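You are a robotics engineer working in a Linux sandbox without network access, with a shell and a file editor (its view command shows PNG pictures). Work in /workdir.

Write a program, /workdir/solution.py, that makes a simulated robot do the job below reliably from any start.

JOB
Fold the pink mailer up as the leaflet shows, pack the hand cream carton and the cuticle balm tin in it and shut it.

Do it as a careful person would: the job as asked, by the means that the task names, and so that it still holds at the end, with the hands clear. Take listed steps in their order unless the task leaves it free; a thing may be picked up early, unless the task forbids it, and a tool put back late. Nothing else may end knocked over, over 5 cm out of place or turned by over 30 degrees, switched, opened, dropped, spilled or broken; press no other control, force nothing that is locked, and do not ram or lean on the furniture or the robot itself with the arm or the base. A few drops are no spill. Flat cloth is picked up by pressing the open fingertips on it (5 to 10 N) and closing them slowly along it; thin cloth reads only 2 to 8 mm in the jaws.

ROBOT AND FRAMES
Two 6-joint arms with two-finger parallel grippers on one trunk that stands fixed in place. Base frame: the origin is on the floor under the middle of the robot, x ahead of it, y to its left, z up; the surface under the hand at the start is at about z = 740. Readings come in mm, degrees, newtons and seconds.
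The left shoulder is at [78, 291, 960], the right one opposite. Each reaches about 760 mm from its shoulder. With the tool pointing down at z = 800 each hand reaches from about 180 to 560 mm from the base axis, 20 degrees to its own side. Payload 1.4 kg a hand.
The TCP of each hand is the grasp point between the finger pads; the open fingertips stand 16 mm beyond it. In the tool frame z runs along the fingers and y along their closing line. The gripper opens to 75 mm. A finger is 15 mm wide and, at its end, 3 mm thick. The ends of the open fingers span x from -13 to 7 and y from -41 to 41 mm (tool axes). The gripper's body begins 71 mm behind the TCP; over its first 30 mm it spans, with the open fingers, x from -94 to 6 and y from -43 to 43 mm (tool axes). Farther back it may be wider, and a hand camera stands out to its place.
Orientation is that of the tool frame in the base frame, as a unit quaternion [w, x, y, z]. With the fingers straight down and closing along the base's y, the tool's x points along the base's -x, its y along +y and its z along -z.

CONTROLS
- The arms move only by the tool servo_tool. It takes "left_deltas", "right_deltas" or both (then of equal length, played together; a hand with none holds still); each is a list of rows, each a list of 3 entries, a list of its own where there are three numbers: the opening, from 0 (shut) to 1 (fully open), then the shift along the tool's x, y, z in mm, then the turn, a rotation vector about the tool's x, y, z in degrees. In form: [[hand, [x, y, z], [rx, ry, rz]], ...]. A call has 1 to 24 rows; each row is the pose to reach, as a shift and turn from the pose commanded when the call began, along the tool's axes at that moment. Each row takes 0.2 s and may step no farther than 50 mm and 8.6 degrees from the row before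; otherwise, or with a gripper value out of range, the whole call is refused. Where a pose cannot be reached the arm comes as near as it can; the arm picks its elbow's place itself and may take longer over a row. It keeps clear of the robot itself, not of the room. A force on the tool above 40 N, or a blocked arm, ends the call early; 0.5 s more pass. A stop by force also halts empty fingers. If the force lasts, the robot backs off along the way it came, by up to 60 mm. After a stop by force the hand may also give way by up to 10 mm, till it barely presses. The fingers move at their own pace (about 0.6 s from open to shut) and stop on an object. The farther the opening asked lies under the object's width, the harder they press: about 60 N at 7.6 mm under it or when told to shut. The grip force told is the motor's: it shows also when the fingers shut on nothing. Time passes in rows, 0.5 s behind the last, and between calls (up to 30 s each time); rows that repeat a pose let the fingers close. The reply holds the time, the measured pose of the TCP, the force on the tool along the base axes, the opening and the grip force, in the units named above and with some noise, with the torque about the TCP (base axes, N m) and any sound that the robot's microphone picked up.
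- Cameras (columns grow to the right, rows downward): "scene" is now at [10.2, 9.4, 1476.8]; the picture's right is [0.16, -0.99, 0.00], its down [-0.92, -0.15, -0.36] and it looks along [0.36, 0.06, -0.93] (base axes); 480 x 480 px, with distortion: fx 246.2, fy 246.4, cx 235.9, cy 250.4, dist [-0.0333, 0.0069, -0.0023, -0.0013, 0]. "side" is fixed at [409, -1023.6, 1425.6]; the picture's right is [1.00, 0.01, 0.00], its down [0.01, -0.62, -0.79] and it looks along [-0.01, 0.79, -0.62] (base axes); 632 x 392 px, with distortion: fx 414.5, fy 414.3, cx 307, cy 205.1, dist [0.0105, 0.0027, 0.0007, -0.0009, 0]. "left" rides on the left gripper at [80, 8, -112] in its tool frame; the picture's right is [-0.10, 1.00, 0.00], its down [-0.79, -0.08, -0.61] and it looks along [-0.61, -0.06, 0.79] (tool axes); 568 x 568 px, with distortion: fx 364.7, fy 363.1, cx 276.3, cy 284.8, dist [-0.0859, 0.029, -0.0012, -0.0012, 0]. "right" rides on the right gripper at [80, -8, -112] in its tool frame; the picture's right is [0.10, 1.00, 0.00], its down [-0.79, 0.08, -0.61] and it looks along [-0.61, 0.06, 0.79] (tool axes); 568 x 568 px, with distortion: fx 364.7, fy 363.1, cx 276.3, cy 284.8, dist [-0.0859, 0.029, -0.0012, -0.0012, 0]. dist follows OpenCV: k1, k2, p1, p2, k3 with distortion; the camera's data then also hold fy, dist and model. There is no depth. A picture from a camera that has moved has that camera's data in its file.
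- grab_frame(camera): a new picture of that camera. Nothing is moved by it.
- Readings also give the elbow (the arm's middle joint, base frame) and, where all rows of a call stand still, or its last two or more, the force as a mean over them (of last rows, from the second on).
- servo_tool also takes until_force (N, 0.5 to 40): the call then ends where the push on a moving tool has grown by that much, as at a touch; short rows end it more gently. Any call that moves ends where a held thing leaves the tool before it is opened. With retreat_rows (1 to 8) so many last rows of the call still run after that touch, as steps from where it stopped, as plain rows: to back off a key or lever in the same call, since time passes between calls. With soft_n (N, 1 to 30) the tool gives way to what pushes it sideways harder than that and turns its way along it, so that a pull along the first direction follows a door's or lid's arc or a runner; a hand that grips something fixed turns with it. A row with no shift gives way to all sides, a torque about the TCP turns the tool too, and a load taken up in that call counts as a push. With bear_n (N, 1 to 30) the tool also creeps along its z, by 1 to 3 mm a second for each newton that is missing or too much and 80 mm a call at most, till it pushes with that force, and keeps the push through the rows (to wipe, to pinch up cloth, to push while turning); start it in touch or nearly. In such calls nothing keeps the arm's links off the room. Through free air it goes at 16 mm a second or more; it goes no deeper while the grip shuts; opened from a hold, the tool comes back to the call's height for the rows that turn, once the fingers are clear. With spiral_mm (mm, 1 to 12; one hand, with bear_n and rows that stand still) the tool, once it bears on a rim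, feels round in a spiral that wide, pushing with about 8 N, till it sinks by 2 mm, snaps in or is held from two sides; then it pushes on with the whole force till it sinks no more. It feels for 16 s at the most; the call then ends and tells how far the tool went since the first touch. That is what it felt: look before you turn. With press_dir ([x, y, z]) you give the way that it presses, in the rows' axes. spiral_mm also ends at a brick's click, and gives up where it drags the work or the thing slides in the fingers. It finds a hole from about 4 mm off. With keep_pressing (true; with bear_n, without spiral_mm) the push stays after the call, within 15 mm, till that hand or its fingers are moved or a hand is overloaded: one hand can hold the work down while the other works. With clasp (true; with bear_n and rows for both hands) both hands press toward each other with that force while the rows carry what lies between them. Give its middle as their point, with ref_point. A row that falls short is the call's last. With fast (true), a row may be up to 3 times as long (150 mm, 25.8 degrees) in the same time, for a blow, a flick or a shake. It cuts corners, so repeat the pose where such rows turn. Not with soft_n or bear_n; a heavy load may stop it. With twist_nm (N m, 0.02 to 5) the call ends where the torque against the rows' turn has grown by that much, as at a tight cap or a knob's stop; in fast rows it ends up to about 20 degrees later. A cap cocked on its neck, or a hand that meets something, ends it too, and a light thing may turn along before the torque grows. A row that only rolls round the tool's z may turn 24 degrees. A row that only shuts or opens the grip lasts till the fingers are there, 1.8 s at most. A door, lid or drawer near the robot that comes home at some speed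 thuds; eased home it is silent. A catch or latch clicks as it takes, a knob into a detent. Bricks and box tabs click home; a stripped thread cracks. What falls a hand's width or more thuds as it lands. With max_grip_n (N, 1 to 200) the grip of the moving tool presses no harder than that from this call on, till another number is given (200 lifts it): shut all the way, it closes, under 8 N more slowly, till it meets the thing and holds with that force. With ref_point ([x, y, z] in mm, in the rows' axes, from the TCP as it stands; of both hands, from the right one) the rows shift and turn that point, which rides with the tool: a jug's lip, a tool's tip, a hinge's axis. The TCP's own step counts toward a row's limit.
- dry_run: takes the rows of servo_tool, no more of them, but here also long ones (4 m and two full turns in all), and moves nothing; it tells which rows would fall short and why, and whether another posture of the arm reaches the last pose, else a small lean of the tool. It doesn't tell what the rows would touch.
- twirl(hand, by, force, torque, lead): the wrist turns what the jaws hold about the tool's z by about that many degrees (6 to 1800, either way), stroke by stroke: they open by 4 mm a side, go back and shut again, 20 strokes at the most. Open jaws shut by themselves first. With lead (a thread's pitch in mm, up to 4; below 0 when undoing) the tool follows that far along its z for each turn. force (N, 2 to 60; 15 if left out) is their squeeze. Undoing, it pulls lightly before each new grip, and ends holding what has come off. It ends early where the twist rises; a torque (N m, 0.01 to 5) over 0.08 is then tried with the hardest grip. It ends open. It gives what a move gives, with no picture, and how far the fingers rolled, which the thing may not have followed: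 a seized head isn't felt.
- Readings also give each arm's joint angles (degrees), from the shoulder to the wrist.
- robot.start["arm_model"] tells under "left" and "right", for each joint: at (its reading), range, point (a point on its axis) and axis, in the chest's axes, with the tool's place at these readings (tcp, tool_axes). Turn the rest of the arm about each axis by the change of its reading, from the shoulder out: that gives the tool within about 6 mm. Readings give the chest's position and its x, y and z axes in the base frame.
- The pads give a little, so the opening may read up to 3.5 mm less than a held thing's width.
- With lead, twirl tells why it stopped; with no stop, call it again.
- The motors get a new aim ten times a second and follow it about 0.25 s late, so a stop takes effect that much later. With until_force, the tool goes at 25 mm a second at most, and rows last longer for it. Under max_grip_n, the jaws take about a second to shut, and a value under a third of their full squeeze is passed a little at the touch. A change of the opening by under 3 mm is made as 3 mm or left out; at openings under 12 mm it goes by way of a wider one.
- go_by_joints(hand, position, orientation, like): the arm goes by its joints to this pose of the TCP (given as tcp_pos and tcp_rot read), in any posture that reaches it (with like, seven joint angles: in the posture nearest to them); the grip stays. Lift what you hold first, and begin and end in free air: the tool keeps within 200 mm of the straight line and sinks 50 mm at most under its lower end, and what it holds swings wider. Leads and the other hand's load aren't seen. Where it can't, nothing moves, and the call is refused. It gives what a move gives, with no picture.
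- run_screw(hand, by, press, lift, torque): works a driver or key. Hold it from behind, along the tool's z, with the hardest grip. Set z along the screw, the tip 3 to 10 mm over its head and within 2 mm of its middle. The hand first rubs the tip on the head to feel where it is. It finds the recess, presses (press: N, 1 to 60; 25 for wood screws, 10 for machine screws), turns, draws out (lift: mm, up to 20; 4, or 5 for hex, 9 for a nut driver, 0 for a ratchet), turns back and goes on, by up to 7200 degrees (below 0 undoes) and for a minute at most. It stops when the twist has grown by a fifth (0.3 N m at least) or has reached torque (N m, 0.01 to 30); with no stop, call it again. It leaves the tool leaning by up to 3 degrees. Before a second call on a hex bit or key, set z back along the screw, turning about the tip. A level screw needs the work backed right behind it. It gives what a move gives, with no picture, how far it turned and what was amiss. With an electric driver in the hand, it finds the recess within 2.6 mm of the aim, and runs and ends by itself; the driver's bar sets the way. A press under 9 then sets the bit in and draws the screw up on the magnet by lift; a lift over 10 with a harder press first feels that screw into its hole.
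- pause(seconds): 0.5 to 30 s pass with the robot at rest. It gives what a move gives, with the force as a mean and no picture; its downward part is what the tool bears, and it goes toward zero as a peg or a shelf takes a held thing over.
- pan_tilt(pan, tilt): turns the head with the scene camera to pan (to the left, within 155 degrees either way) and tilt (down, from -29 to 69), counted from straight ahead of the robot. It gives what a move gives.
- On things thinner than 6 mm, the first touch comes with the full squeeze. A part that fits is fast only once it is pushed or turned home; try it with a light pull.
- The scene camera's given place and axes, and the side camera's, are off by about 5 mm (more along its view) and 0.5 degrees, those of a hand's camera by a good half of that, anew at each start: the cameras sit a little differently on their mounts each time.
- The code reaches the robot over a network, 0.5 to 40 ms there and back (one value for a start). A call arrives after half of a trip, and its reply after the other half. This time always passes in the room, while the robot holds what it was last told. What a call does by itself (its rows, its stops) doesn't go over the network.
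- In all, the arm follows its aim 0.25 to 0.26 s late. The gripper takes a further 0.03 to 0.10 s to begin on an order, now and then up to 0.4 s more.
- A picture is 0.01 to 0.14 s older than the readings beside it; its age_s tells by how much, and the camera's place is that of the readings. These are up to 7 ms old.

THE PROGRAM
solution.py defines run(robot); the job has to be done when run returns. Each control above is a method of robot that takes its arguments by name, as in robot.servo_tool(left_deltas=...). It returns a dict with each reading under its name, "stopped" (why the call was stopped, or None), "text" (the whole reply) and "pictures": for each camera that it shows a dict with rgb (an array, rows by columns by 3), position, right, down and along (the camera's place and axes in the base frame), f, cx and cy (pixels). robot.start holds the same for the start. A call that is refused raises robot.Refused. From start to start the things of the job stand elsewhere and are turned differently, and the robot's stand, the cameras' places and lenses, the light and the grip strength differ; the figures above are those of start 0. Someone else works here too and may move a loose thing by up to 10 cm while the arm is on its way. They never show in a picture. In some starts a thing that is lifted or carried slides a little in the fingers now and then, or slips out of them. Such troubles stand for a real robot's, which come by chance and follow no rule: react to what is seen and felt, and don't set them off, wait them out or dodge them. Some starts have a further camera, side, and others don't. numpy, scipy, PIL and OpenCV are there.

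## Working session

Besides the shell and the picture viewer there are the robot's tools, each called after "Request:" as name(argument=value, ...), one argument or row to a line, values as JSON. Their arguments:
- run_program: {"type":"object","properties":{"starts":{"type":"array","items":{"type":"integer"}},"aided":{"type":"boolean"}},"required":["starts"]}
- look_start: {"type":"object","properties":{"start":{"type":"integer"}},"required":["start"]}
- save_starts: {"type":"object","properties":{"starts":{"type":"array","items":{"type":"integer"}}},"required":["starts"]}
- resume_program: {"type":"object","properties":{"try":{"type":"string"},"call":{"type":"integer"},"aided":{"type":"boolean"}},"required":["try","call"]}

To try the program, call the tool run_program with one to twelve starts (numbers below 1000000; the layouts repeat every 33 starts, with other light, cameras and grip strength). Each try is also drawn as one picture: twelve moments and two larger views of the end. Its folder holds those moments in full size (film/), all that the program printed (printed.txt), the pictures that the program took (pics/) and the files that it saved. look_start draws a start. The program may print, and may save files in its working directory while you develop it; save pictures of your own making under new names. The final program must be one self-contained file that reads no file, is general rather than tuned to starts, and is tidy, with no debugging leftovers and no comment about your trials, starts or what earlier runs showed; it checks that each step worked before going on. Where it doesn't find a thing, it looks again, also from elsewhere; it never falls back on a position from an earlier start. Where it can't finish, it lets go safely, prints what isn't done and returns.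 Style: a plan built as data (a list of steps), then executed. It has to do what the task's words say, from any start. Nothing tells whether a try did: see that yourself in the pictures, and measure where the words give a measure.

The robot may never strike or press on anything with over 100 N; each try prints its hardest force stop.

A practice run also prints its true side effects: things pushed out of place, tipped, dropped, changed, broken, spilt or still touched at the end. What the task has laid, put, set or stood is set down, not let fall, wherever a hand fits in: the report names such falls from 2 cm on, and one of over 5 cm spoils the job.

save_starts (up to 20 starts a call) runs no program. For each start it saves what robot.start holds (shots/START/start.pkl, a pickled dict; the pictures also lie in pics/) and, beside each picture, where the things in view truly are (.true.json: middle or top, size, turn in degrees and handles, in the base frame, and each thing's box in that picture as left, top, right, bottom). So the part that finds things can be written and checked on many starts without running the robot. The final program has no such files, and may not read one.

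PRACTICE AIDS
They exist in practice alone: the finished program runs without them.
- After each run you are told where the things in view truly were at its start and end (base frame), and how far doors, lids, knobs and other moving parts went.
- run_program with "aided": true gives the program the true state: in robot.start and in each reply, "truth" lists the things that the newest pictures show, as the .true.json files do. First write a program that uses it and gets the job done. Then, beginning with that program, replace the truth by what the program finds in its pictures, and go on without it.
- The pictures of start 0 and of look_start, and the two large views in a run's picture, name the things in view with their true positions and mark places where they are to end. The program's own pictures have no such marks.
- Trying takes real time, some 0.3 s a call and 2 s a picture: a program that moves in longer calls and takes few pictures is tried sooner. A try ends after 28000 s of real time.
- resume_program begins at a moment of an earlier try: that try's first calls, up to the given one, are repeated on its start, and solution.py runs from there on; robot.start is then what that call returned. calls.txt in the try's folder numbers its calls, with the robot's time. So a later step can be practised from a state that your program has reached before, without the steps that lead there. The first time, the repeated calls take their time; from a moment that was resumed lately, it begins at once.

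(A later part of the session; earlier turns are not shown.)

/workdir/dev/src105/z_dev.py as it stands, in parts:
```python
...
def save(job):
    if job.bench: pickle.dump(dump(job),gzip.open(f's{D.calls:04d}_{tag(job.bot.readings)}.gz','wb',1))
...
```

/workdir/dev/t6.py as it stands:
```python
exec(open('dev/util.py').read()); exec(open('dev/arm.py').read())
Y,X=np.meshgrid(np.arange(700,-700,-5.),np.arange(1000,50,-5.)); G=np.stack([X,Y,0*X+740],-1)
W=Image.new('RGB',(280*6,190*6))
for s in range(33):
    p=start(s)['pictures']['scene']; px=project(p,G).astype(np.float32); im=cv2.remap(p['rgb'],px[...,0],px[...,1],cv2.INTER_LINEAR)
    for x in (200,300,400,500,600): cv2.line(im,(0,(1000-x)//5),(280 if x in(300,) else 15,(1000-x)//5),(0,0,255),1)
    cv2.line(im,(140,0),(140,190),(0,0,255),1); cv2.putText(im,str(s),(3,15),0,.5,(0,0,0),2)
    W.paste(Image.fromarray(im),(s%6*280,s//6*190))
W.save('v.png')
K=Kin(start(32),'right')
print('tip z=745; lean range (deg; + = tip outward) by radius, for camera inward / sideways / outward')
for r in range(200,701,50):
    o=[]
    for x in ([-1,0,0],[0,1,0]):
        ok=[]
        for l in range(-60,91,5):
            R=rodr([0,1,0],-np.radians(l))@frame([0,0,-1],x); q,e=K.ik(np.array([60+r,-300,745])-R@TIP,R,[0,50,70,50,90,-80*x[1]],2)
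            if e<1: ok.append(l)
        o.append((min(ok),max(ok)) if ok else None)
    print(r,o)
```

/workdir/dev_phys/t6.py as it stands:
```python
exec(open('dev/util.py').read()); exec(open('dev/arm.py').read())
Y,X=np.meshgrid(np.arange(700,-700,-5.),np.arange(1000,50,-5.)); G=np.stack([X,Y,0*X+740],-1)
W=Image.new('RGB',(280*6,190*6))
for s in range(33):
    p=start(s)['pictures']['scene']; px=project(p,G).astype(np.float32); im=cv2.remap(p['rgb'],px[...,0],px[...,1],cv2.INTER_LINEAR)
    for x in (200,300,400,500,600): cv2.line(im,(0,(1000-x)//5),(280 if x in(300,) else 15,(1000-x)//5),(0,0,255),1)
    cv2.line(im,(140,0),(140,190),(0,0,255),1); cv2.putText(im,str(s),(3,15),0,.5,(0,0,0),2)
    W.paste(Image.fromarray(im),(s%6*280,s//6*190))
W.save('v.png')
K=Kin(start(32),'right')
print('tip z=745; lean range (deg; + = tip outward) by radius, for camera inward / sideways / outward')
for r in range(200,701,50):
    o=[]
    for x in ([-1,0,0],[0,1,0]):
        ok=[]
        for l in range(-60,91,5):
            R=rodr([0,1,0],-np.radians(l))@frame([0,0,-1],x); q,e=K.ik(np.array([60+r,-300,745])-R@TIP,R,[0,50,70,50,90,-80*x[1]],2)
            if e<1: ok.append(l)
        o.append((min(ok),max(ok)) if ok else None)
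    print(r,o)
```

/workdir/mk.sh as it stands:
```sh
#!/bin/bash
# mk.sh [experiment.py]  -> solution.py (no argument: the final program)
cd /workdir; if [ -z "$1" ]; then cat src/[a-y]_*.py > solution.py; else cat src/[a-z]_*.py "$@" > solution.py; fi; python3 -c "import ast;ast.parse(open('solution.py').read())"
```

View /workdir/runs/105_start83/film.png

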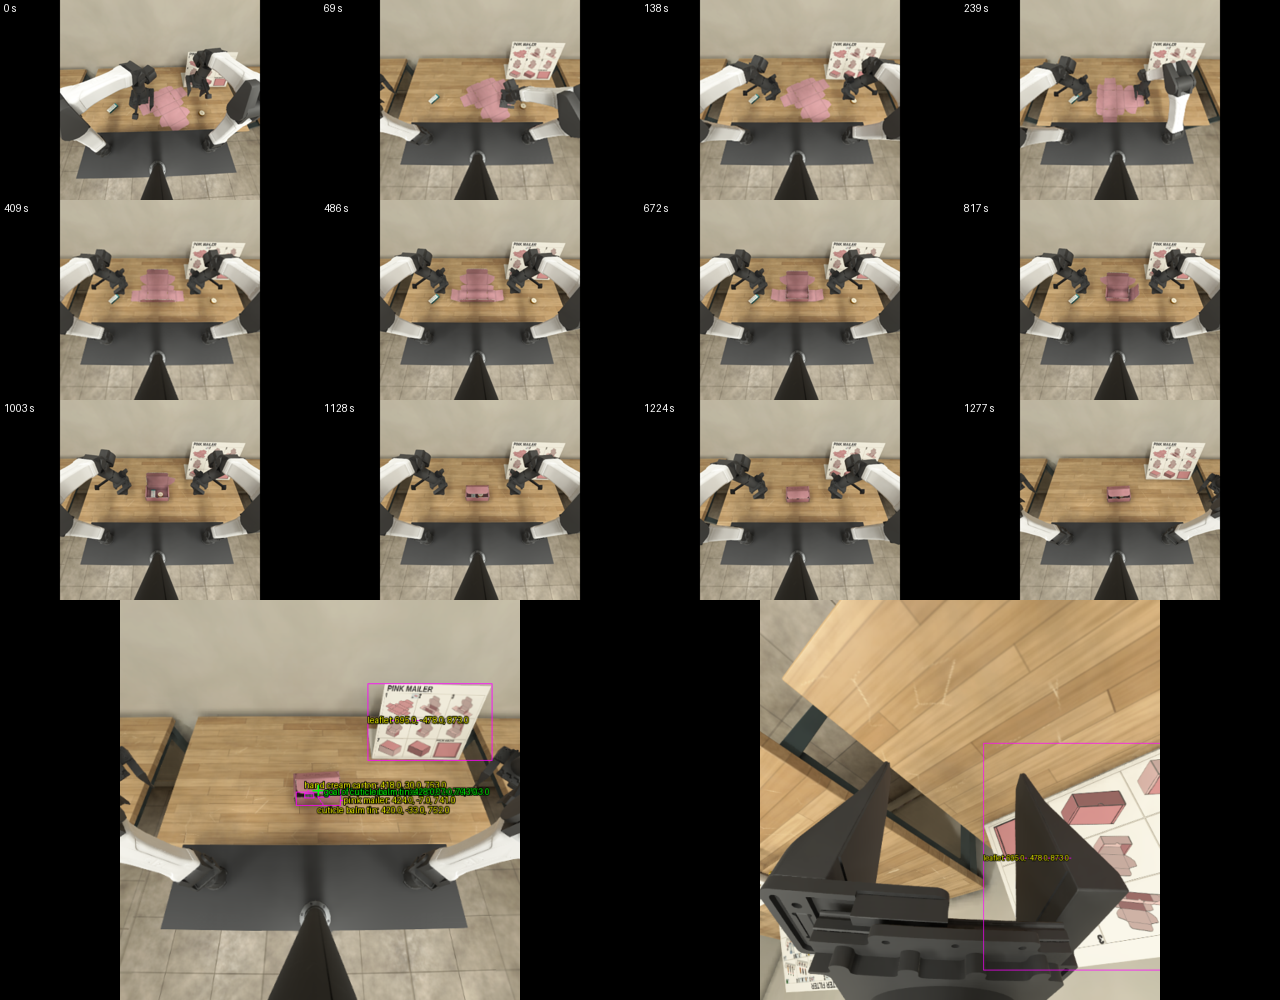

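```bash
cd /workdir && ls runs/105_start83/pics/*.png | tail -42 | xargs -n1 basename | tr '\n' ' '; cat mont.py; cat src/z_dev.py; cat e1.py; cat st.py | head -40
```

```text
548_right.png 563_right.png 575_right.png 577_left.png 578_right.png 579_scene.png 583_right.png 599_left.png 600_right.png 601_scene.png 605_left.png 622_left.png 623_right.png 624_scene.png 628_right.png 639_left.png 640_right.png 641_scene.png 645_right.png 657_left.png 658_right.png 659_scene.png 663_right.png 685_left.png 686_right.png 687_scene.png 691_right.png 699_left.png 700_right.png 701_scene.png 705_left.png 709_left.png 710_right.png 711_scene.png 715_right.png 725_left.png 726_right.png 727_scene.png 731_right.png 742_left.png 743_right.png 744_scene.png import sys,glob
from PIL import Image,ImageDraw
# mont.py dir pattern cols scale x0 y0 x1 y1 [first last]
d,pat,cols,sc=sys.argv[1],sys.argv[2],int(sys.argv[3]),float(sys.argv[4]); box=tuple(map(int,sys.argv[5:9])) if len(sys.argv)>8 and sys.argv[7]!='0' else None
fs=[f for f in sorted(glob.glob(f'runs/{d}/pics/*{pat}.png')) if '/000_' not in f]
if len(sys.argv)>9: fs=[fs[int(i)] for i in sys.argv[9].split(',')] if ',' in sys.argv[9] else eval('fs['+sys.argv[9]+']')
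ims=[Image.open(f).crop(box) if box else Image.open(f) for f in fs]; ims=[i.resize((int(i.width*sc),int(i.height*sc)),Image.LANCZOS) for i in ims]
w=max(i.width for i in ims);h=max(i.height for i in ims); W=Image.new('RGB',(w*cols,h*((len(ims)+cols-1)//cols)))
for k,(i,f) in enumerate(zip(ims,fs)): ImageDraw.Draw(i).text((3,3),f.split('/')[-1][:-4],fill=(0,255,255)); W.paste(i,(k%cols*w,k//cols*h))
W.save('v.png'); print(W.size,len(fs))
# ---- dev hooks
import pickle,os,time,traceback,sys,glob,gzip
np.set_printoptions(precision=1,suppress=True,linewidth=200)
class D: calls=0; T={}; fresh={}; off=None; out=None; top=None; depth=0; subst=True; stop=None; skip=None
def log(*a):
    D.out=D.out or open('log.txt','w'); print(D.calls,*a,file=D.out,flush=True)
_call=Bot.call
def call(self,control,**kw):
    before={h:read_pose(self.readings,h) for h in HANDS}
    try: r=_call(self,control,**kw)
    except Trouble as e: log('  !! REFUSED',e); raise
    finally: D.calls+=1
    for h in HANDS:
        if h+'_deltas' in kw and (self.push[h].any() or r['stopped']) and length(self.sent[h][0]-before[h][0])>45:
            now=read_pose(self.readings,h); print(D.calls,h,'B' if 'blocked' in (r['stopped'] or '') else 'S' if r['stopped'] else '-','rows',len(kw[h+'_deltas']),'cmd %.0f'%length(kw[h+'_deltas'][-1][1]),'moved %.0f'%length(now[0]-before[h][0]),'lag %.0f %.0f'%(length(self.sent[h][0]-now[0]),angle_between(self.sent[h][1],now[1])),'F %.0f'%length(r[h+'_wrist_force']),self.sent_q[h]-self.joints(h),file=open('push.txt','a'))
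    if control=='go_by_joints' and length(read_pose(self.readings,kw['hand'])[0]-kw['position'])>3: log('  !! rebase moved',kw['hand'],read_pose(self.readings,kw['hand'])[0]-kw['position'])
    for t in r.get('truth',[]) if control=='grab_frame' else []: D.T[t['name']]=t; D.fresh[t['name']]=D.calls
    odd=[l for l in r['text'].split('\n') if l and not l.startswith(('t:','left_','right_','chest','head','left joints','right joints','stops so','picture','left camera','right camera'))]
    if control!='grab_frame' and (odd or r['stopped']): log('  !!',[o[:170] for o in odd],*['%s:%d'%(f.name,f.lineno-globals()[f.name].__code__.co_firstlineno) for f in traceback.extract_stack() if f.name in globals() and callable(globals()[f.name]) and f.name not in('send','call','attempt','achieve','run')][-1:],'F',*[round(length(r[h+'_wrist_force'])) for h in HANDS])
    return r
Bot.call=call
def zipped(p):
    p=dict(p); p['rgb']=cv2.imencode('.png',p['rgb'])[1]; return p
_vinit=View.__init__
def vinit(self,picture,place,slack): _vinit(self,picture,place,slack); self.picture=picture
View.__init__=vinit
def keep(tag,views,**extra):
    pickle.dump(dict(views=[(zipped(v.picture),v.place,v.slack) for v in views],T=dict(D.T),fresh=dict(D.fresh),calls=D.calls,off=D.off,**extra),open(f'k{D.calls:04d}_{tag}.pkl','wb'))
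def true_name(n):
    w=n.split(); return 'pink mailer '+({'front':'front wall','back':'back wall','lid':'lid','tuck':'tuck flap'}.get(n) or w[0]+' '+{'outer':'outer wall','top':'wall top','inner':'inner wall','wing':'lid wing'}.get(w[1],' '.join(w[1:])))
def to_cal(t):
    p=np.array([*t['centre'][:2],t['yaw']],float)
    if D.off is None: return p
    a,b=D.off; return np.r_[b[:2]+turn(UP,b[2]-a[2])[:2,:2]@(p[:2]-a[:2]),p[2]+b[2]-a[2]]
def true_state(like,age=4):
    if 'pink mailer' not in D.T: return None
    x=np.r_[to_cal(D.T['pink mailer']),[D.T[true_name(n)]['now'] if D.fresh.get(true_name(n),-99)>=D.calls-age else np.nan for n in CREASES]]
    x[2]=like[2]+wrap(x[2]-like[2]); return x
SHORT=[''.join(w[0] for w in n.split()).upper() if ' ' in n else n for n in CREASES]
def show(x,t=None):
    if t is None: return f'{x[:3]} '+' '.join(f'{n}={a:.0f}' for n,a in zip(SHORT,x[3:]) if a>2.5)
    return f'{t[:3]} err{x[:3]-t[:3]} '+' '.join(f'{n}={b:.0f}'+(f'({a-b:+.0f})' if abs(a-b)>2.5 else '') if b==b else f'{n}~{a:.0f}' for n,a,b in zip(SHORT,x[3:],t[3:]) if a>2.5 or b>2.5)
_calibrate=Job.calibrate
def calibrate(self):
    _calibrate(self)
    if 'pink mailer' in D.T: D.off=(to_cal(D.T['pink mailer']),self.state[:3].copy()); D.off[0][2]=D.off[1][2]+wrap(D.off[0][2]-D.off[1][2]); log('offset',D.off[1]-D.off[0])
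    log('blank',self.state[:3],'edge',self.bench.edge,'lead',self.lead,things(self))
def things(job): return ' '.join(f"{t.name[-6:]} {job.things.get(t.name)}"+(f" true {to_cal(D.T[t.name])}" if t.name in D.T else '') for t in (CARTON,TIN))
PLAN[0]=PLAN[0]._replace(action=calibrate)
_interpret=Job.interpret
def interpret(self,views,*a):
    prior,moved,c=self.state.copy(),set(self.moved),time.process_time(); t=true_state(prior); keep('look',views,fixed=set(self.fixed),seen=self.seen.copy(),prior=prior,moved=moved,true=t,things=dict(self.things))
    try: _interpret(self,views,*a); bad=None
    except Trouble as e: bad=e
    log(f'  look {time.process_time()-c:.1f}s',bad or '',show(self.state,t))
    if t is not None and D.subst:
        e=np.nan_to_num(self.state-t)
        for h in HANDS: e[SLOT[h+' inner']]+=e[SLOT[h+' top']]; e[SLOT[h+' top']]=0
        e=np.abs(e); wrong=e>np.r_[9,9,3,np.full(len(CREASES),12)]
        if bad or wrong.any(): log('  SUBST',[n for n,w in zip(['x','y','yaw']+SHORT,wrong) if w]); self.state=np.where(np.isnan(t),self.state,t); self.moved=set(); self.seen=self.state.copy()
    elif bad: raise bad
    elif t is not None and np.abs(np.nan_to_num(self.state-t)[:2]).max()>6: log('  POSE WRONG')
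Job.interpret=interpret
_refine=Job.refine
def refine(self,hand,*a):
    prior=self.state.copy(); got=[]; view=self.view; self.view=lambda c:got.append(view(c)) or got[-1]
    try: return _refine(self,hand,*a)
    finally: del self.view; t=true_state(prior,1); keep('refine',got,prior=prior,true=t); log('  refine',hand,self.state[:3]-prior[:3],'' if t is None else f'err {self.state[:3]-t[:3]}')
Job.refine=refine
_search=search_thing
def search_thing(view,bench,thing,pose,*a):
    p,s=_search(view,bench,thing,pose,*a); log('  thing',thing.name[-6:],p,f'{s:.2f}','err %s'%(p-to_cal(D.T[thing.name])) if thing.name in D.T else '')
    if view.focal[0]>300: keep('thing',[view],name=thing.name,pose=pose,args=a)
    return p,s
def dump(job):
    b=job.bot; return dict(job={k:v for k,v in vars(job).items() if k not in('bot','bench')},bench=job.bench and vars(job.bench),bot={k:v for k,v in vars(b).items() if k not in('robot','arm','readings')},
        readings={k:v for k,v in b.readings.items() if k not in('pictures','truth')},arm={h:vars(a) for h,a in b.arm.items()},D={k:getattr(D,k) for k in('calls','T','fresh','off','top')})
def undump(job,s,robot):
    vars(job).update(seen=s['job']['state'].copy(),lid_home=False,fixed=set(),doubted=None); vars(job).update(s['job']); job.packed=set(getattr(job,'packed',())); job.bench=Bench.__new__(Bench); vars(job.bench).update(s['bench']); job.bot=b=Bot.__new__(Bot); vars(b).update(s['bot']); b.robot=robot; b.readings=s['readings']; b.arm={}
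    for h in HANDS: b.arm[h]=Arm.__new__(Arm); vars(b.arm[h]).update(s['arm'][h])
    for k,v in s['D'].items(): setattr(D,k,v)
def tag(r): return f"{r['t']:.1f}_{r['left_tcp_pos'][0]:.1f}_{r['right_tcp_pos'][1]:.1f}"
_init=Job.__init__
def init(self,robot):
    if robot.start['t']==0: return _init(self,robot)
    me=np.float64(tag(robot.start).split('_')); f=min(sorted(glob.glob('/workdir/runs/*/s0*.gz'))[::-1],key=lambda f:length(np.float64(os.path.basename(f)[:-3].split('_')[1:])-me)); log(me); undump(self,pickle.load(gzip.open(f)),robot); D.skip=D.top; log('resumed',f); self.bot.readings.update(robot.start); self.bot.restart(); resumed(self)
def resumed(job): pass
Job.__init__=init
class Halt(BaseException): pass
_achieve=achieve
def achieve(job,step):
    if D.skip and D.skip!=step.name: return
    D.skip=None
    if not D.depth:
        D.top=step.name
        if D.stop and step.name.startswith(D.stop): save(job); raise Halt
    D.depth+=1
    try: _achieve(job,step)
    finally: D.depth-=1
def save(job):
    if job.bench: pickle.dump(dump(job),gzip.open(f's{D.calls:04d}_{tag(job.bot.readings)}.gz','wb',1))
_attempt=attempt
def attempt(job,step):
    save(job); log('STEP',step.name,f"t={job.bot.readings['t']:.0f}")
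    try: _attempt(job,step)
    except Trouble: raise
    except Exception: log(traceback.format_exc()); raise
_print=print
def print(*a,**k):
    if 'file' not in k: log('PRINT',*a)
    _print(*a,**k)
_run=run
def run(robot):
    try: _run(robot); log('END')
    except Halt: log('HALT')
    except Exception: log(traceback.format_exc()); raise
D.trace=0; D.job=None; D.cams=()
def loc(p): return frame_at(D.tx).local(p)
def trace(bot,r,hands,note=''):
    for c in D.cams: r=bot.call('grab_frame',camera=c)
    for t in r.get('truth',[]): D.T[t['name']]=t; D.fresh[t['name']]=D.calls
    x=true_state(D.job.state,len(D.cams)); D.tx=x
    log('   >',note,x[:3],' '.join(f'{n}={a:.0f}' for n,a in zip(SHORT,x[3:]) if abs(a)>2.5),'|',*[f"{h[0]}{loc(bot.tip(h)[0]).round()} d{(bot.tip(h)[0]-bot.arm[h].pose(bot.sent_q[h])[0]-bot.arm[h].pose(bot.sent_q[h])[1]@TIP-(bot.tip(h)[0]-read_pose(bot.readings,h)[0]-read_pose(bot.readings,h)[1]@TIP))@D.job.box.axes} w{bot.opening(h):.0f}".replace('. ',' ').replace('.]',']') for h in hands])
_send=Bot.send
def send(self,rows,*a,**o):
    if not D.trace or not rows: return _send(self,rows,*a,**o)
    for k in range(0,max(map(len,rows.values())),D.trace):
        try: _send(self,{h:r[k:k+D.trace] for h,r in rows.items()},*a,**o)
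        finally: trace(self,self.readings,[h for h in HANDS if self.tip(h)[0][2]<TABLE+190])
Bot.send=send
D.traced={}
_attempt2=attempt
def attempt(job,step):
    D.job=job; D.trace=next((v for k,v in D.traced.items() if step.name.startswith(k)),0); _attempt2(job,step)
D.subst=False
exec(open('lib.py').read())
import gzip
def load_job(pattern):
    s=pickle.load(gzip.open(sorted(glob.glob(pattern))[0])); job=Job.__new__(Job); vars(job).update(s['job']); job.bench=Bench.__new__(Bench); vars(job.bench).update(s['bench']); job.bot=b=Bot.__new__(Bot); vars(b).update(s['bot']); b.readings=s['readings']; b.arm={}
    for h in HANDS: b.arm[h]=Arm.__new__(Arm); vars(b.arm[h]).update(s['arm'][h])
    return job
```

```bash
cd /workdir && python3 - <<'E'
from PIL import Image,ImageDraw
d='runs/105_start83/pics/'
sets=[('622_left','623_right'),('639_left','640_right'),('657_left','658_right'),('685_left','686_right'),('699_left','700_right'),('709_left','710_right')]
W=Image.new('RGB',(420*4,330*3))
k=0
for s in sets:
    for n in s:
        i=Image.open(d+n+'.png').crop((144,110,424,330)).resize((420,330),Image.LANCZOS); ImageDraw.Draw(i).text((3,3),n,fill=(0,255,255)); W.paste(i,(k%4*420,k//4*330)); k+=1
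W.save('v.png')
E
```

```text
(no output)
```

View /workdir/v.png

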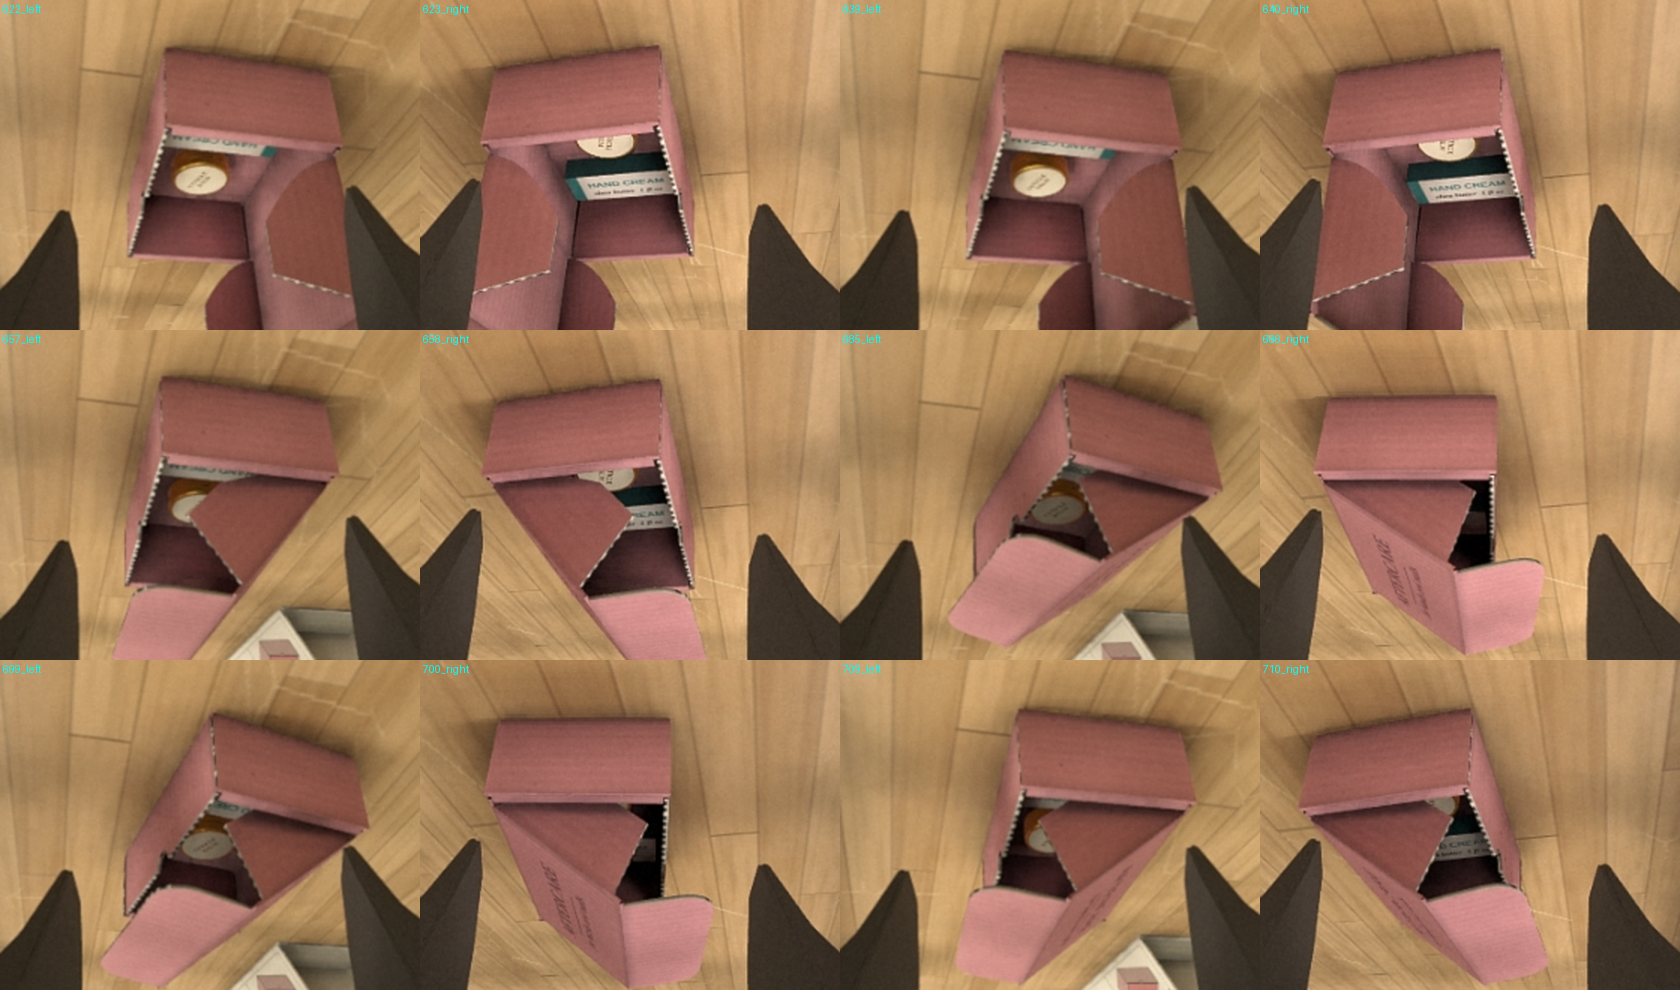

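```bash
cd /workdir && for f in e2 e3 e4 e5 e6; do echo "== $f"; head -c 900 $f.py; done; grep -l "STEP shut the lid" runs/*/log.txt | wc -l; for f in $(grep -l "STEP shut the lid" runs/*/log.txt); do n=$(grep -c "STEP shut the lid" $f); [ $n -gt 1 ] && echo $f $n; done
```

```text
== e2
D.subst=False; D.stop='lay the blank'
== e3
D.subst=False
def run(robot):
    job=Job.__new__(Job); undump(job,pickle.load(gzip.open(glob.glob('/workdir/runs/088_start51/s0124*')[0])),robot); bot=job.bot; bot.readings.update(robot.start); D.job=job; job.state[2]=270
    for h in HANDS: bot.sent[h],bot.sent_q[h]=read_pose(bot.readings,h),bot.joints(h)
    D.cams=('scene','left','right'); trace(bot,None,HANDS)
    for h in HANDS: log(h,D.tx[:3],(bot.tip(h)[1].T@frame_at(D.tx).axes).round(2).tolist(),bot.readings[h+'_wrist_force'])
    try: bot.call('grab_frame',camera='side')
    except Exception: pass
== e4
D.subst=False
def run(robot):
    job=Job.__new__(Job); undump(job,pickle.load(gzip.open(glob.glob('/workdir/runs/088_start51/s0124*')[0])),robot); bot=job.bot; bot.readings.update(robot.start); D.job=job
    job.state=changed(np.r_[426.3,-2.4,271.8,np.full(16,90.)],{'lid':LID0,'tuck':TUCK0,'left wing':95,'right wing':95}); job.seen=job.state.copy()
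    job.fix({f'{h} {n}':a for h in HANDS for n,a in (('top',86),('inner',94),('front ear',90),('back ear',90))})
    bot.sent['right'],bot.sent_q['right']=read_pose(bot.readings,'right'),bot.joints('right'); bot.take_over('right'); bot.restart(['left']); bot.width={'left':60,'right':8}
    g=globals(); hr=g['hold_ridge']; g['hold_ridge']=lambda *a:None; mv=bot.move; n=[0]
    def move(p,*a,**k):
        n[0]+=1
        if n[0]==1: p={'left':p['left'][-1:]}
        if 'right' in p and 'left' not in p: bot.restart(['right'])
        mv(p,*a,**k== e5
D.subst=False
def run(robot):
    job=Job.__new__(Job); undump(job,pickle.load(gzip.open(glob.glob('/workdir/runs/088_start51/s0124*')[0])),robot); bot=job.bot; bot.readings.update(robot.start); D.job=job
    job.state=changed(np.r_[426.3,-2.4,271.8,np.full(16,90.)],{'lid':41,'tuck':60,'left wing':95,'right wing':95}); job.seen=job.state.copy()
    job.fix({f'{h} {n}':a for h in HANDS for n,a in (('top',86),('inner',94),('front ear',90),('back ear',90))}); job.packed={CARTON.name,TIN.name}
    job.expect({'lid':90,'tuck':90}); bot.restart(); bot.width={'left':75,'right':75}; job.look()
    D.cams=('scene',); D.traced={'turn the box':8}
    achieve(job,PLAN[-1]); log(shut(job)); job.park()
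== e6
D.subst=False
44
```

```bash
cd /workdir && for d in runs/099_start* runs/104_start*; do echo -n "$d: "; grep -A400 "STEP fold the tuck" $d/log.txt | grep -E "STEP|look" | sed -E 's/.*STEP (\w+) the (\w+).*/|\1/; s/.*look.* (lid[=~][-0-9]+(\([-+0-9]+\))?) (tuck[=~][-0-9]+(\([-+0-9]+\))?).*/\1 \3/; s/.*look.* (tuck[=~][-0-9]+(\([-+0-9]+\))?).*/\1/' | tr '\n' ' '; echo; done
```

```text
runs/099_start48: |fold tuck=62 |bend lid~38 tuck=62 |shut lid=92 tuck~90 
runs/099_start60: 
runs/099_start61: |fold tuck=64 |bend lid~39 tuck=64 |shut lid~86 tuck~87 
runs/099_start62: |fold tuck=65 |bend lid~37 tuck=65(+3) |shut lid~94 tuck~90 
runs/099_start63: |fold tuck=64 |bend lid~38 tuck=63(+3) |shut lid=92 tuck~90 
runs/099_start64: |fold lid~3 tuck=70 |bend lid~38 tuck=70 |shut lid~94 tuck~90 
runs/099_start65: |fold lid~3 tuck=67 |bend lid~37 tuck=67 |shut lid~93 tuck~90 
runs/099_start66: |fold lid~3 tuck~62 |bend lid~37 tuck=64(+4) |shut lid~92 tuck~90 
runs/099_start67: |fold tuck=64 |bend lid~37 tuck=64(+3) |shut lid~93 tuck~90 
runs/099_start68: |fold lid~3 tuck=69 |bend lid~37 tuck=68 |shut lid=92 tuck~90 
runs/099_start69: |fold tuck=68 |bend lid~38 tuck=67 |shut lid~94 tuck~90 
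runs/099_start70: |fold tuck=65 |bend lid~39 tuck=64 |shut lid=92 tuck~90 
runs/104_start101: |fold lid~3 tuck=66 |bend lid~37 tuck=66 |shut lid=92 tuck~90 
runs/104_start103: |fold tuck=55 |fold tuck=68 |bend lid~39 tuck=67 |shut lid=92(+3) tuck~90 
runs/104_start71: |fold tuck=67 |bend lid~38 tuck=66 |shut lid~93 tuck~90 
runs/104_start72: |fold tuck=59 |bend lid~40 tuck=59(+3) |shut lid~86 tuck~88 
runs/104_start73: |fold lid~3 tuck=57(+80) |bend lid~39 tuck=57(+81) |shut lid~93 tuck~90 
runs/104_start74: |fold tuck~52 |fold lid~3 tuck~66 |bend lid~39 tuck=67 |shut lid~86 tuck~88 
runs/104_start75: |fold lid~3 tuck=64 |bend lid~37 tuck=64(+3) |shut lid=92 tuck~90 
runs/104_start82: |fold tuck=65 |bend lid~38 tuck=65 |shut lid~93 tuck~90 
runs/104_start84: |fold tuck=64 |bend lid~38 tuck=64(+4) |shut lid~92 tuck~90 
runs/104_start88: |fold tuck=62 |bend lid~38 tuck=62(+3) |shut lid=92 tuck~90 
runs/104_start93: |fold tuck=67 |bend lid~37 tuck=67 |shut lid~93 tuck~90 
runs/104_start99: |fold tuck=56 |fold tuck=68 |bend lid~38 tuck=67 |shut lid~94 tuck~90 
```

```bash
cd /workdir && echo "D.subst=False; D.stop='put the'" > e7.py && ./mk.sh e7.py && cat t6.py && ls runs/104_start73/k*look* | tail -5 && ./lg.sh 104_start73 "STEP fold the left wing"
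```

```text
# t6.py k-file [true|prior|fit] [zoom]: overlay of a look
exec(open('lib.py').read())
def overlay(v,state,place,zoom=2,pad=25):
    px=np.vstack([v.project(c,place) for c in panel_corners(state)]); lo=np.clip(px.min(0)-pad,0,None).astype(int); hi=np.minimum(px.max(0)+pad,v.light.shape[::-1]).astype(int)
    z=zoom*300/max(hi-lo); im=cv2.resize(v.picture['rgb'][lo[1]:hi[1],lo[0]:hi[0]],None,fx=z,fy=z,interpolation=cv2.INTER_CUBIC)
    rim=match_rim(state,v,place,3); P=v.project(placed(panel_frames(state),rim.points,rim.index),place) if len(rim.index) else []
    for p,q,w,k in zip(P,rim.pixels,rim.weight,rim.kind):
        c=(128,128,128) if w!=w else (255,0,0) if w==0 else [(0,255,0),(0,255,255),(255,255,0)][k]; cv2.circle(im,tuple(np.int32((p-lo+.5)*z)),1,c,-1)
    return im
def job_of(k):
    j=Job.__new__(Job); j.state=k['prior'].copy(); j.moved=set(k.get('moved',())); j.fixed=k.get('fixed',set()); j.seen=k.get('seen',k['prior']); return j
if __name__=='__main__':
    k=kept(sys.argv[1]); j=job_of(k); mode=sys.argv[2] if len(sys.argv)>2 else 'fit'
    if mode=='fit': j.interpret(k['views'])
    if mode=='true': j.state=np.where(np.isnan(k['true']),k['prior'],k['true'])
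    f=fit_mailer(j.state,np.r_[.01,np.zeros(18)],k['views']); print(j.state,f.matched,f.share); print(k['true'])
    sheet([overlay(v,j.state,p,float(sys.argv[3]) if len(sys.argv)>3 else 1.8) for v,p in zip(k['views'],f.places)],3)
runs/104_start73/k0684_look.pkl
runs/104_start73/k0706_look.pkl
runs/104_start73/k0727_look.pkl
runs/104_start73/k0744_look.pkl
runs/104_start73/k0769_look.pkl
== runs/104_start73

661 fold left wing: [452 0 -89] front~89 back~89 tuck=22 LFE=90 LBE=90 LW=96 LO=90 LT=90(-4) LI=89(+5) RFE=90 RBE~90 RO=90 RT=92(-6) RI=88(+6)
684 fold right wing: [453 -2 -89] RW=97 RI=88(+6)
706 fold tuck flap: [453 -1 -89] lid~3 tuck=57(+80) LW=96(+6) RI=88(+6)
727 bend lid forwards: [453 -1 -88] lid~39 tuck=57(+81) RW=97(+6) RI=88(+6)
744 shut lid: [455 0 -89] lid~93 tuck~90 RW=94(+8) RT=93(-7) RI=86(+8) 770 END
```

Request:
run_program(
  starts=[83],
  aided=true,
)

```text
start 83: the program ran to its end; ended at 104 s after 71 calls; force stops 0; side effects: none; picture: runs/106_start83/film.png
truly, at the start (base frame, mm): pink mailer middle [462.0, -70.0, 741.0], turned 116.0 degrees; hand cream carton middle [389.0, 368.0, 750.0], turned 140.0 degrees; pink mailer inside top [459.0, -72.0, 743.0], turned 116.0 degrees; cuticle balm tin middle [323.0, -374.0, 749.0], turned 11.0 degrees; pink mailer left lid wing middle [353.0, -242.0, 741.0], turned to 0.0 degrees (shut 90.0, open 0.0); pink mailer left back ear middle [436.0, -212.0, 741.0], turned to 0.0 degrees (shut 90.0, open 0.0); pink mailer lid middle [306.0, -148.0, 741.0], turned to -0.0 degrees (shut 90.0, open 0.0); pink mailer right back ear middle [334.0, -6.0, 741.0], turned to 0.0 degrees (shut 90.0, open 0.0); pink mailer right inner wall middle [376.0, 104.0, 741.0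], turned to 0.0 degrees (shut 90.0, open 0.0); pink mailer right lid wing middle [259.0, -54.0, 741.0], turned to 0.0 degrees (shut 90.0, open 0.0); pink mailer tuck flap middle [232.0, -184.0, 741.0], turned to -0.0 degrees (shut 90.0, open 0.0); pink mailer right wall top middle [391.0, 73.0, 741.0], turned to 0.0 degrees (shut 90.0, open 0.0); pink mailer back wall middle [383.0, -109.0, 741.0], turned to -0.0 degrees (shut 90.0, open 0.0); pink mailer right outer wall middle [407.0, 42.0, 741.0], turned to -0.0 degrees (shut 90.0, open 0.0); pink mailer left outer wall middle [518.0, -182.0, 741.0], turned to -0.0 degrees (shut 90.0, open 0.0); pink mailer left wall top middle [533.0, -213.0, 741.0], turned to 0.0 degrees (shut 90.0, open 0.0)
truly, at the end (base frame, mm): pink mailer middle [462.0, -70.0, 741.0], turned 116.0 degrees; hand cream carton middle [389.0, 368.0, 750.0], turned 140.0 degrees; pink mailer inside top [459.0, -72.0, 743.0], turned 116.0 degrees; cuticle balm tin middle [323.0, -374.0, 749.0], turned 11.0 degrees; pink mailer left lid wing middle [353.0, -242.0, 741.0], turned to 0.0 degrees (shut 90.0, open 0.0); pink mailer right inner wall middle [376.0, 104.0, 741.0], turned to 0.0 degrees (shut 90.0, open 0.0); pink mailer right wall top middle [391.0, 73.0, 741.0], turned to 0.0 degrees (shut 90.0, open 0.0); pink mailer left back ear middle [436.0, -212.0, 741.0], turned to 0.0 degrees (shut 90.0, open 0.0); pink mailer tuck flap middle [232.0, -184.0, 741.0], turned to -0.0 degrees (shut 90.0, open 0.0); pink mailer right outer wall middle [407.0, 42.0, 741.0], turned to -0.0 degrees (shut 90.0, open 0.0); pink mailer lid middle [306.0, -148.0, 741.0], turned to -0.0 degrees (shut 90.0, open 0.0); pink mailer right back ear middle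 [334.0, -6.0, 741.0], turned to 0.0 degrees (shut 90.0, open 0.0); pink mailer right front ear middle [489.0, 71.0, 741.0], turned to -0.0 degrees (shut 90.0, open 0.0); pink mailer back wall middle [383.0, -109.0, 741.0], turned to -0.0 degrees (shut 90.0, open 0.0); pink mailer right lid wing middle [259.0, -54.0, 741.0], turned to 0.0 degrees (shut 90.0, open 0.0); pink mailer left wall top middle [533.0, -213.0, 741.0], turned to 0.0 degrees (shut 90.0, open 0.0)
truly, parts that move: pink mailer left lid wing turns from 90 (shut) to 0 (open) degrees: 0 at the start, 0 to 0 on the way, 0 at the end; pink mailer left back ear turns from 90 (shut) to 0 (open) degrees: 0 at the start, 0 to 0 on the way, 0 at the end; pink mailer lid turns from 90 (shut) to 0 (open) degrees: -0 at the start, -0 to -0 on the way, -0 at the end; pink mailer right back ear turns from 90 (shut) to 0 (open) degrees: 0 at the start, 0 to 0 on the way, 0 at the end; pink mailer right inner wall turns from 90 (shut) to 0 (open) degrees: 0 at the start, 0 to 0 on the way, 0 at the end; pink mailer right lid wing turns from 90 (shut) to 0 (open) degrees: 0 at the start, 0 to 0 on the way, 0 at the end; pink mailer tuck flap turns from 90 (shut) to 0 (open) degrees: -0 at the start, -0 to -0 on the way, -0 at the end; pink mailer right wall top turns from 90 (shut) to 0 (open) degrees: 0 at the start, 0 to 0 on the way, 0 at the end
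```

```bash
cd /workdir && python3 t6.py runs/104_start73/k0727_look.pkl fit 1.7; cat lib.py | head -40; ls runs/106_start83 | head -20
```

```text
[454.1  -1.  -88.5  89.8  90.9   3.3 136.5  90.   90.  101.2  89.3  86.   94.   90.   90.  102.   89.5  86.   94. ] 779 0.7362948960302458
[453.1  -0.9 -88.6   nan   nan   nan  56.9  89.5  89.5  95.6  89.6  90.5  88.8  89.5   nan  96.6  89.6  91.1  88.2]
import glob,json,pickle,time,sys,os
from PIL import Image,ImageDraw
for _f in sorted(glob.glob('/workdir/src/[a-y]_*.py')): exec(compile(open(_f).read(),_f,'exec'))
np.set_printoptions(precision=1,suppress=True,linewidth=170)
def truth(s):
    T={}
    for f in glob.glob(f'/workdir/shots/{s}/pics/*.true.json'):
        for t in json.load(open(f))['things']: T[t['name']]=t
    return T
def start(s): return pickle.load(open(f'/workdir/shots/{s}/start.pkl','rb'))
def true_pose(s): m=truth(s)['pink mailer']; return np.array([*m['centre'][:2],m['yaw']])
def sheet(ims,cols,path='v.png'):
    ims=[Image.fromarray(np.uint8(np.clip(i,0,255))) if isinstance(i,np.ndarray) else i for i in ims]; w=max(i.width for i in ims); h=max(i.height for i in ims)
    S=Image.new('RGB',(w*cols,h*((len(ims)+cols-1)//cols)))
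    for k,i in enumerate(ims): S.paste(i,(k%cols*w,k//cols*h))
    S.save(path)
def kept(path):
    k=pickle.load(open(path,'rb')); V=[]
    for p,place,slack in k['views']: p=dict(p); p['rgb']=cv2.imdecode(p['rgb'],1); v=View(p,place,slack); v.picture=p; V.append(v)
    k['views']=V; return k
calls.txt
film
film.png
k0071_look.pkl
log.txt
pics
printed.txt
s0071_103.5_320.8_-300.2.gz
solution.py
```

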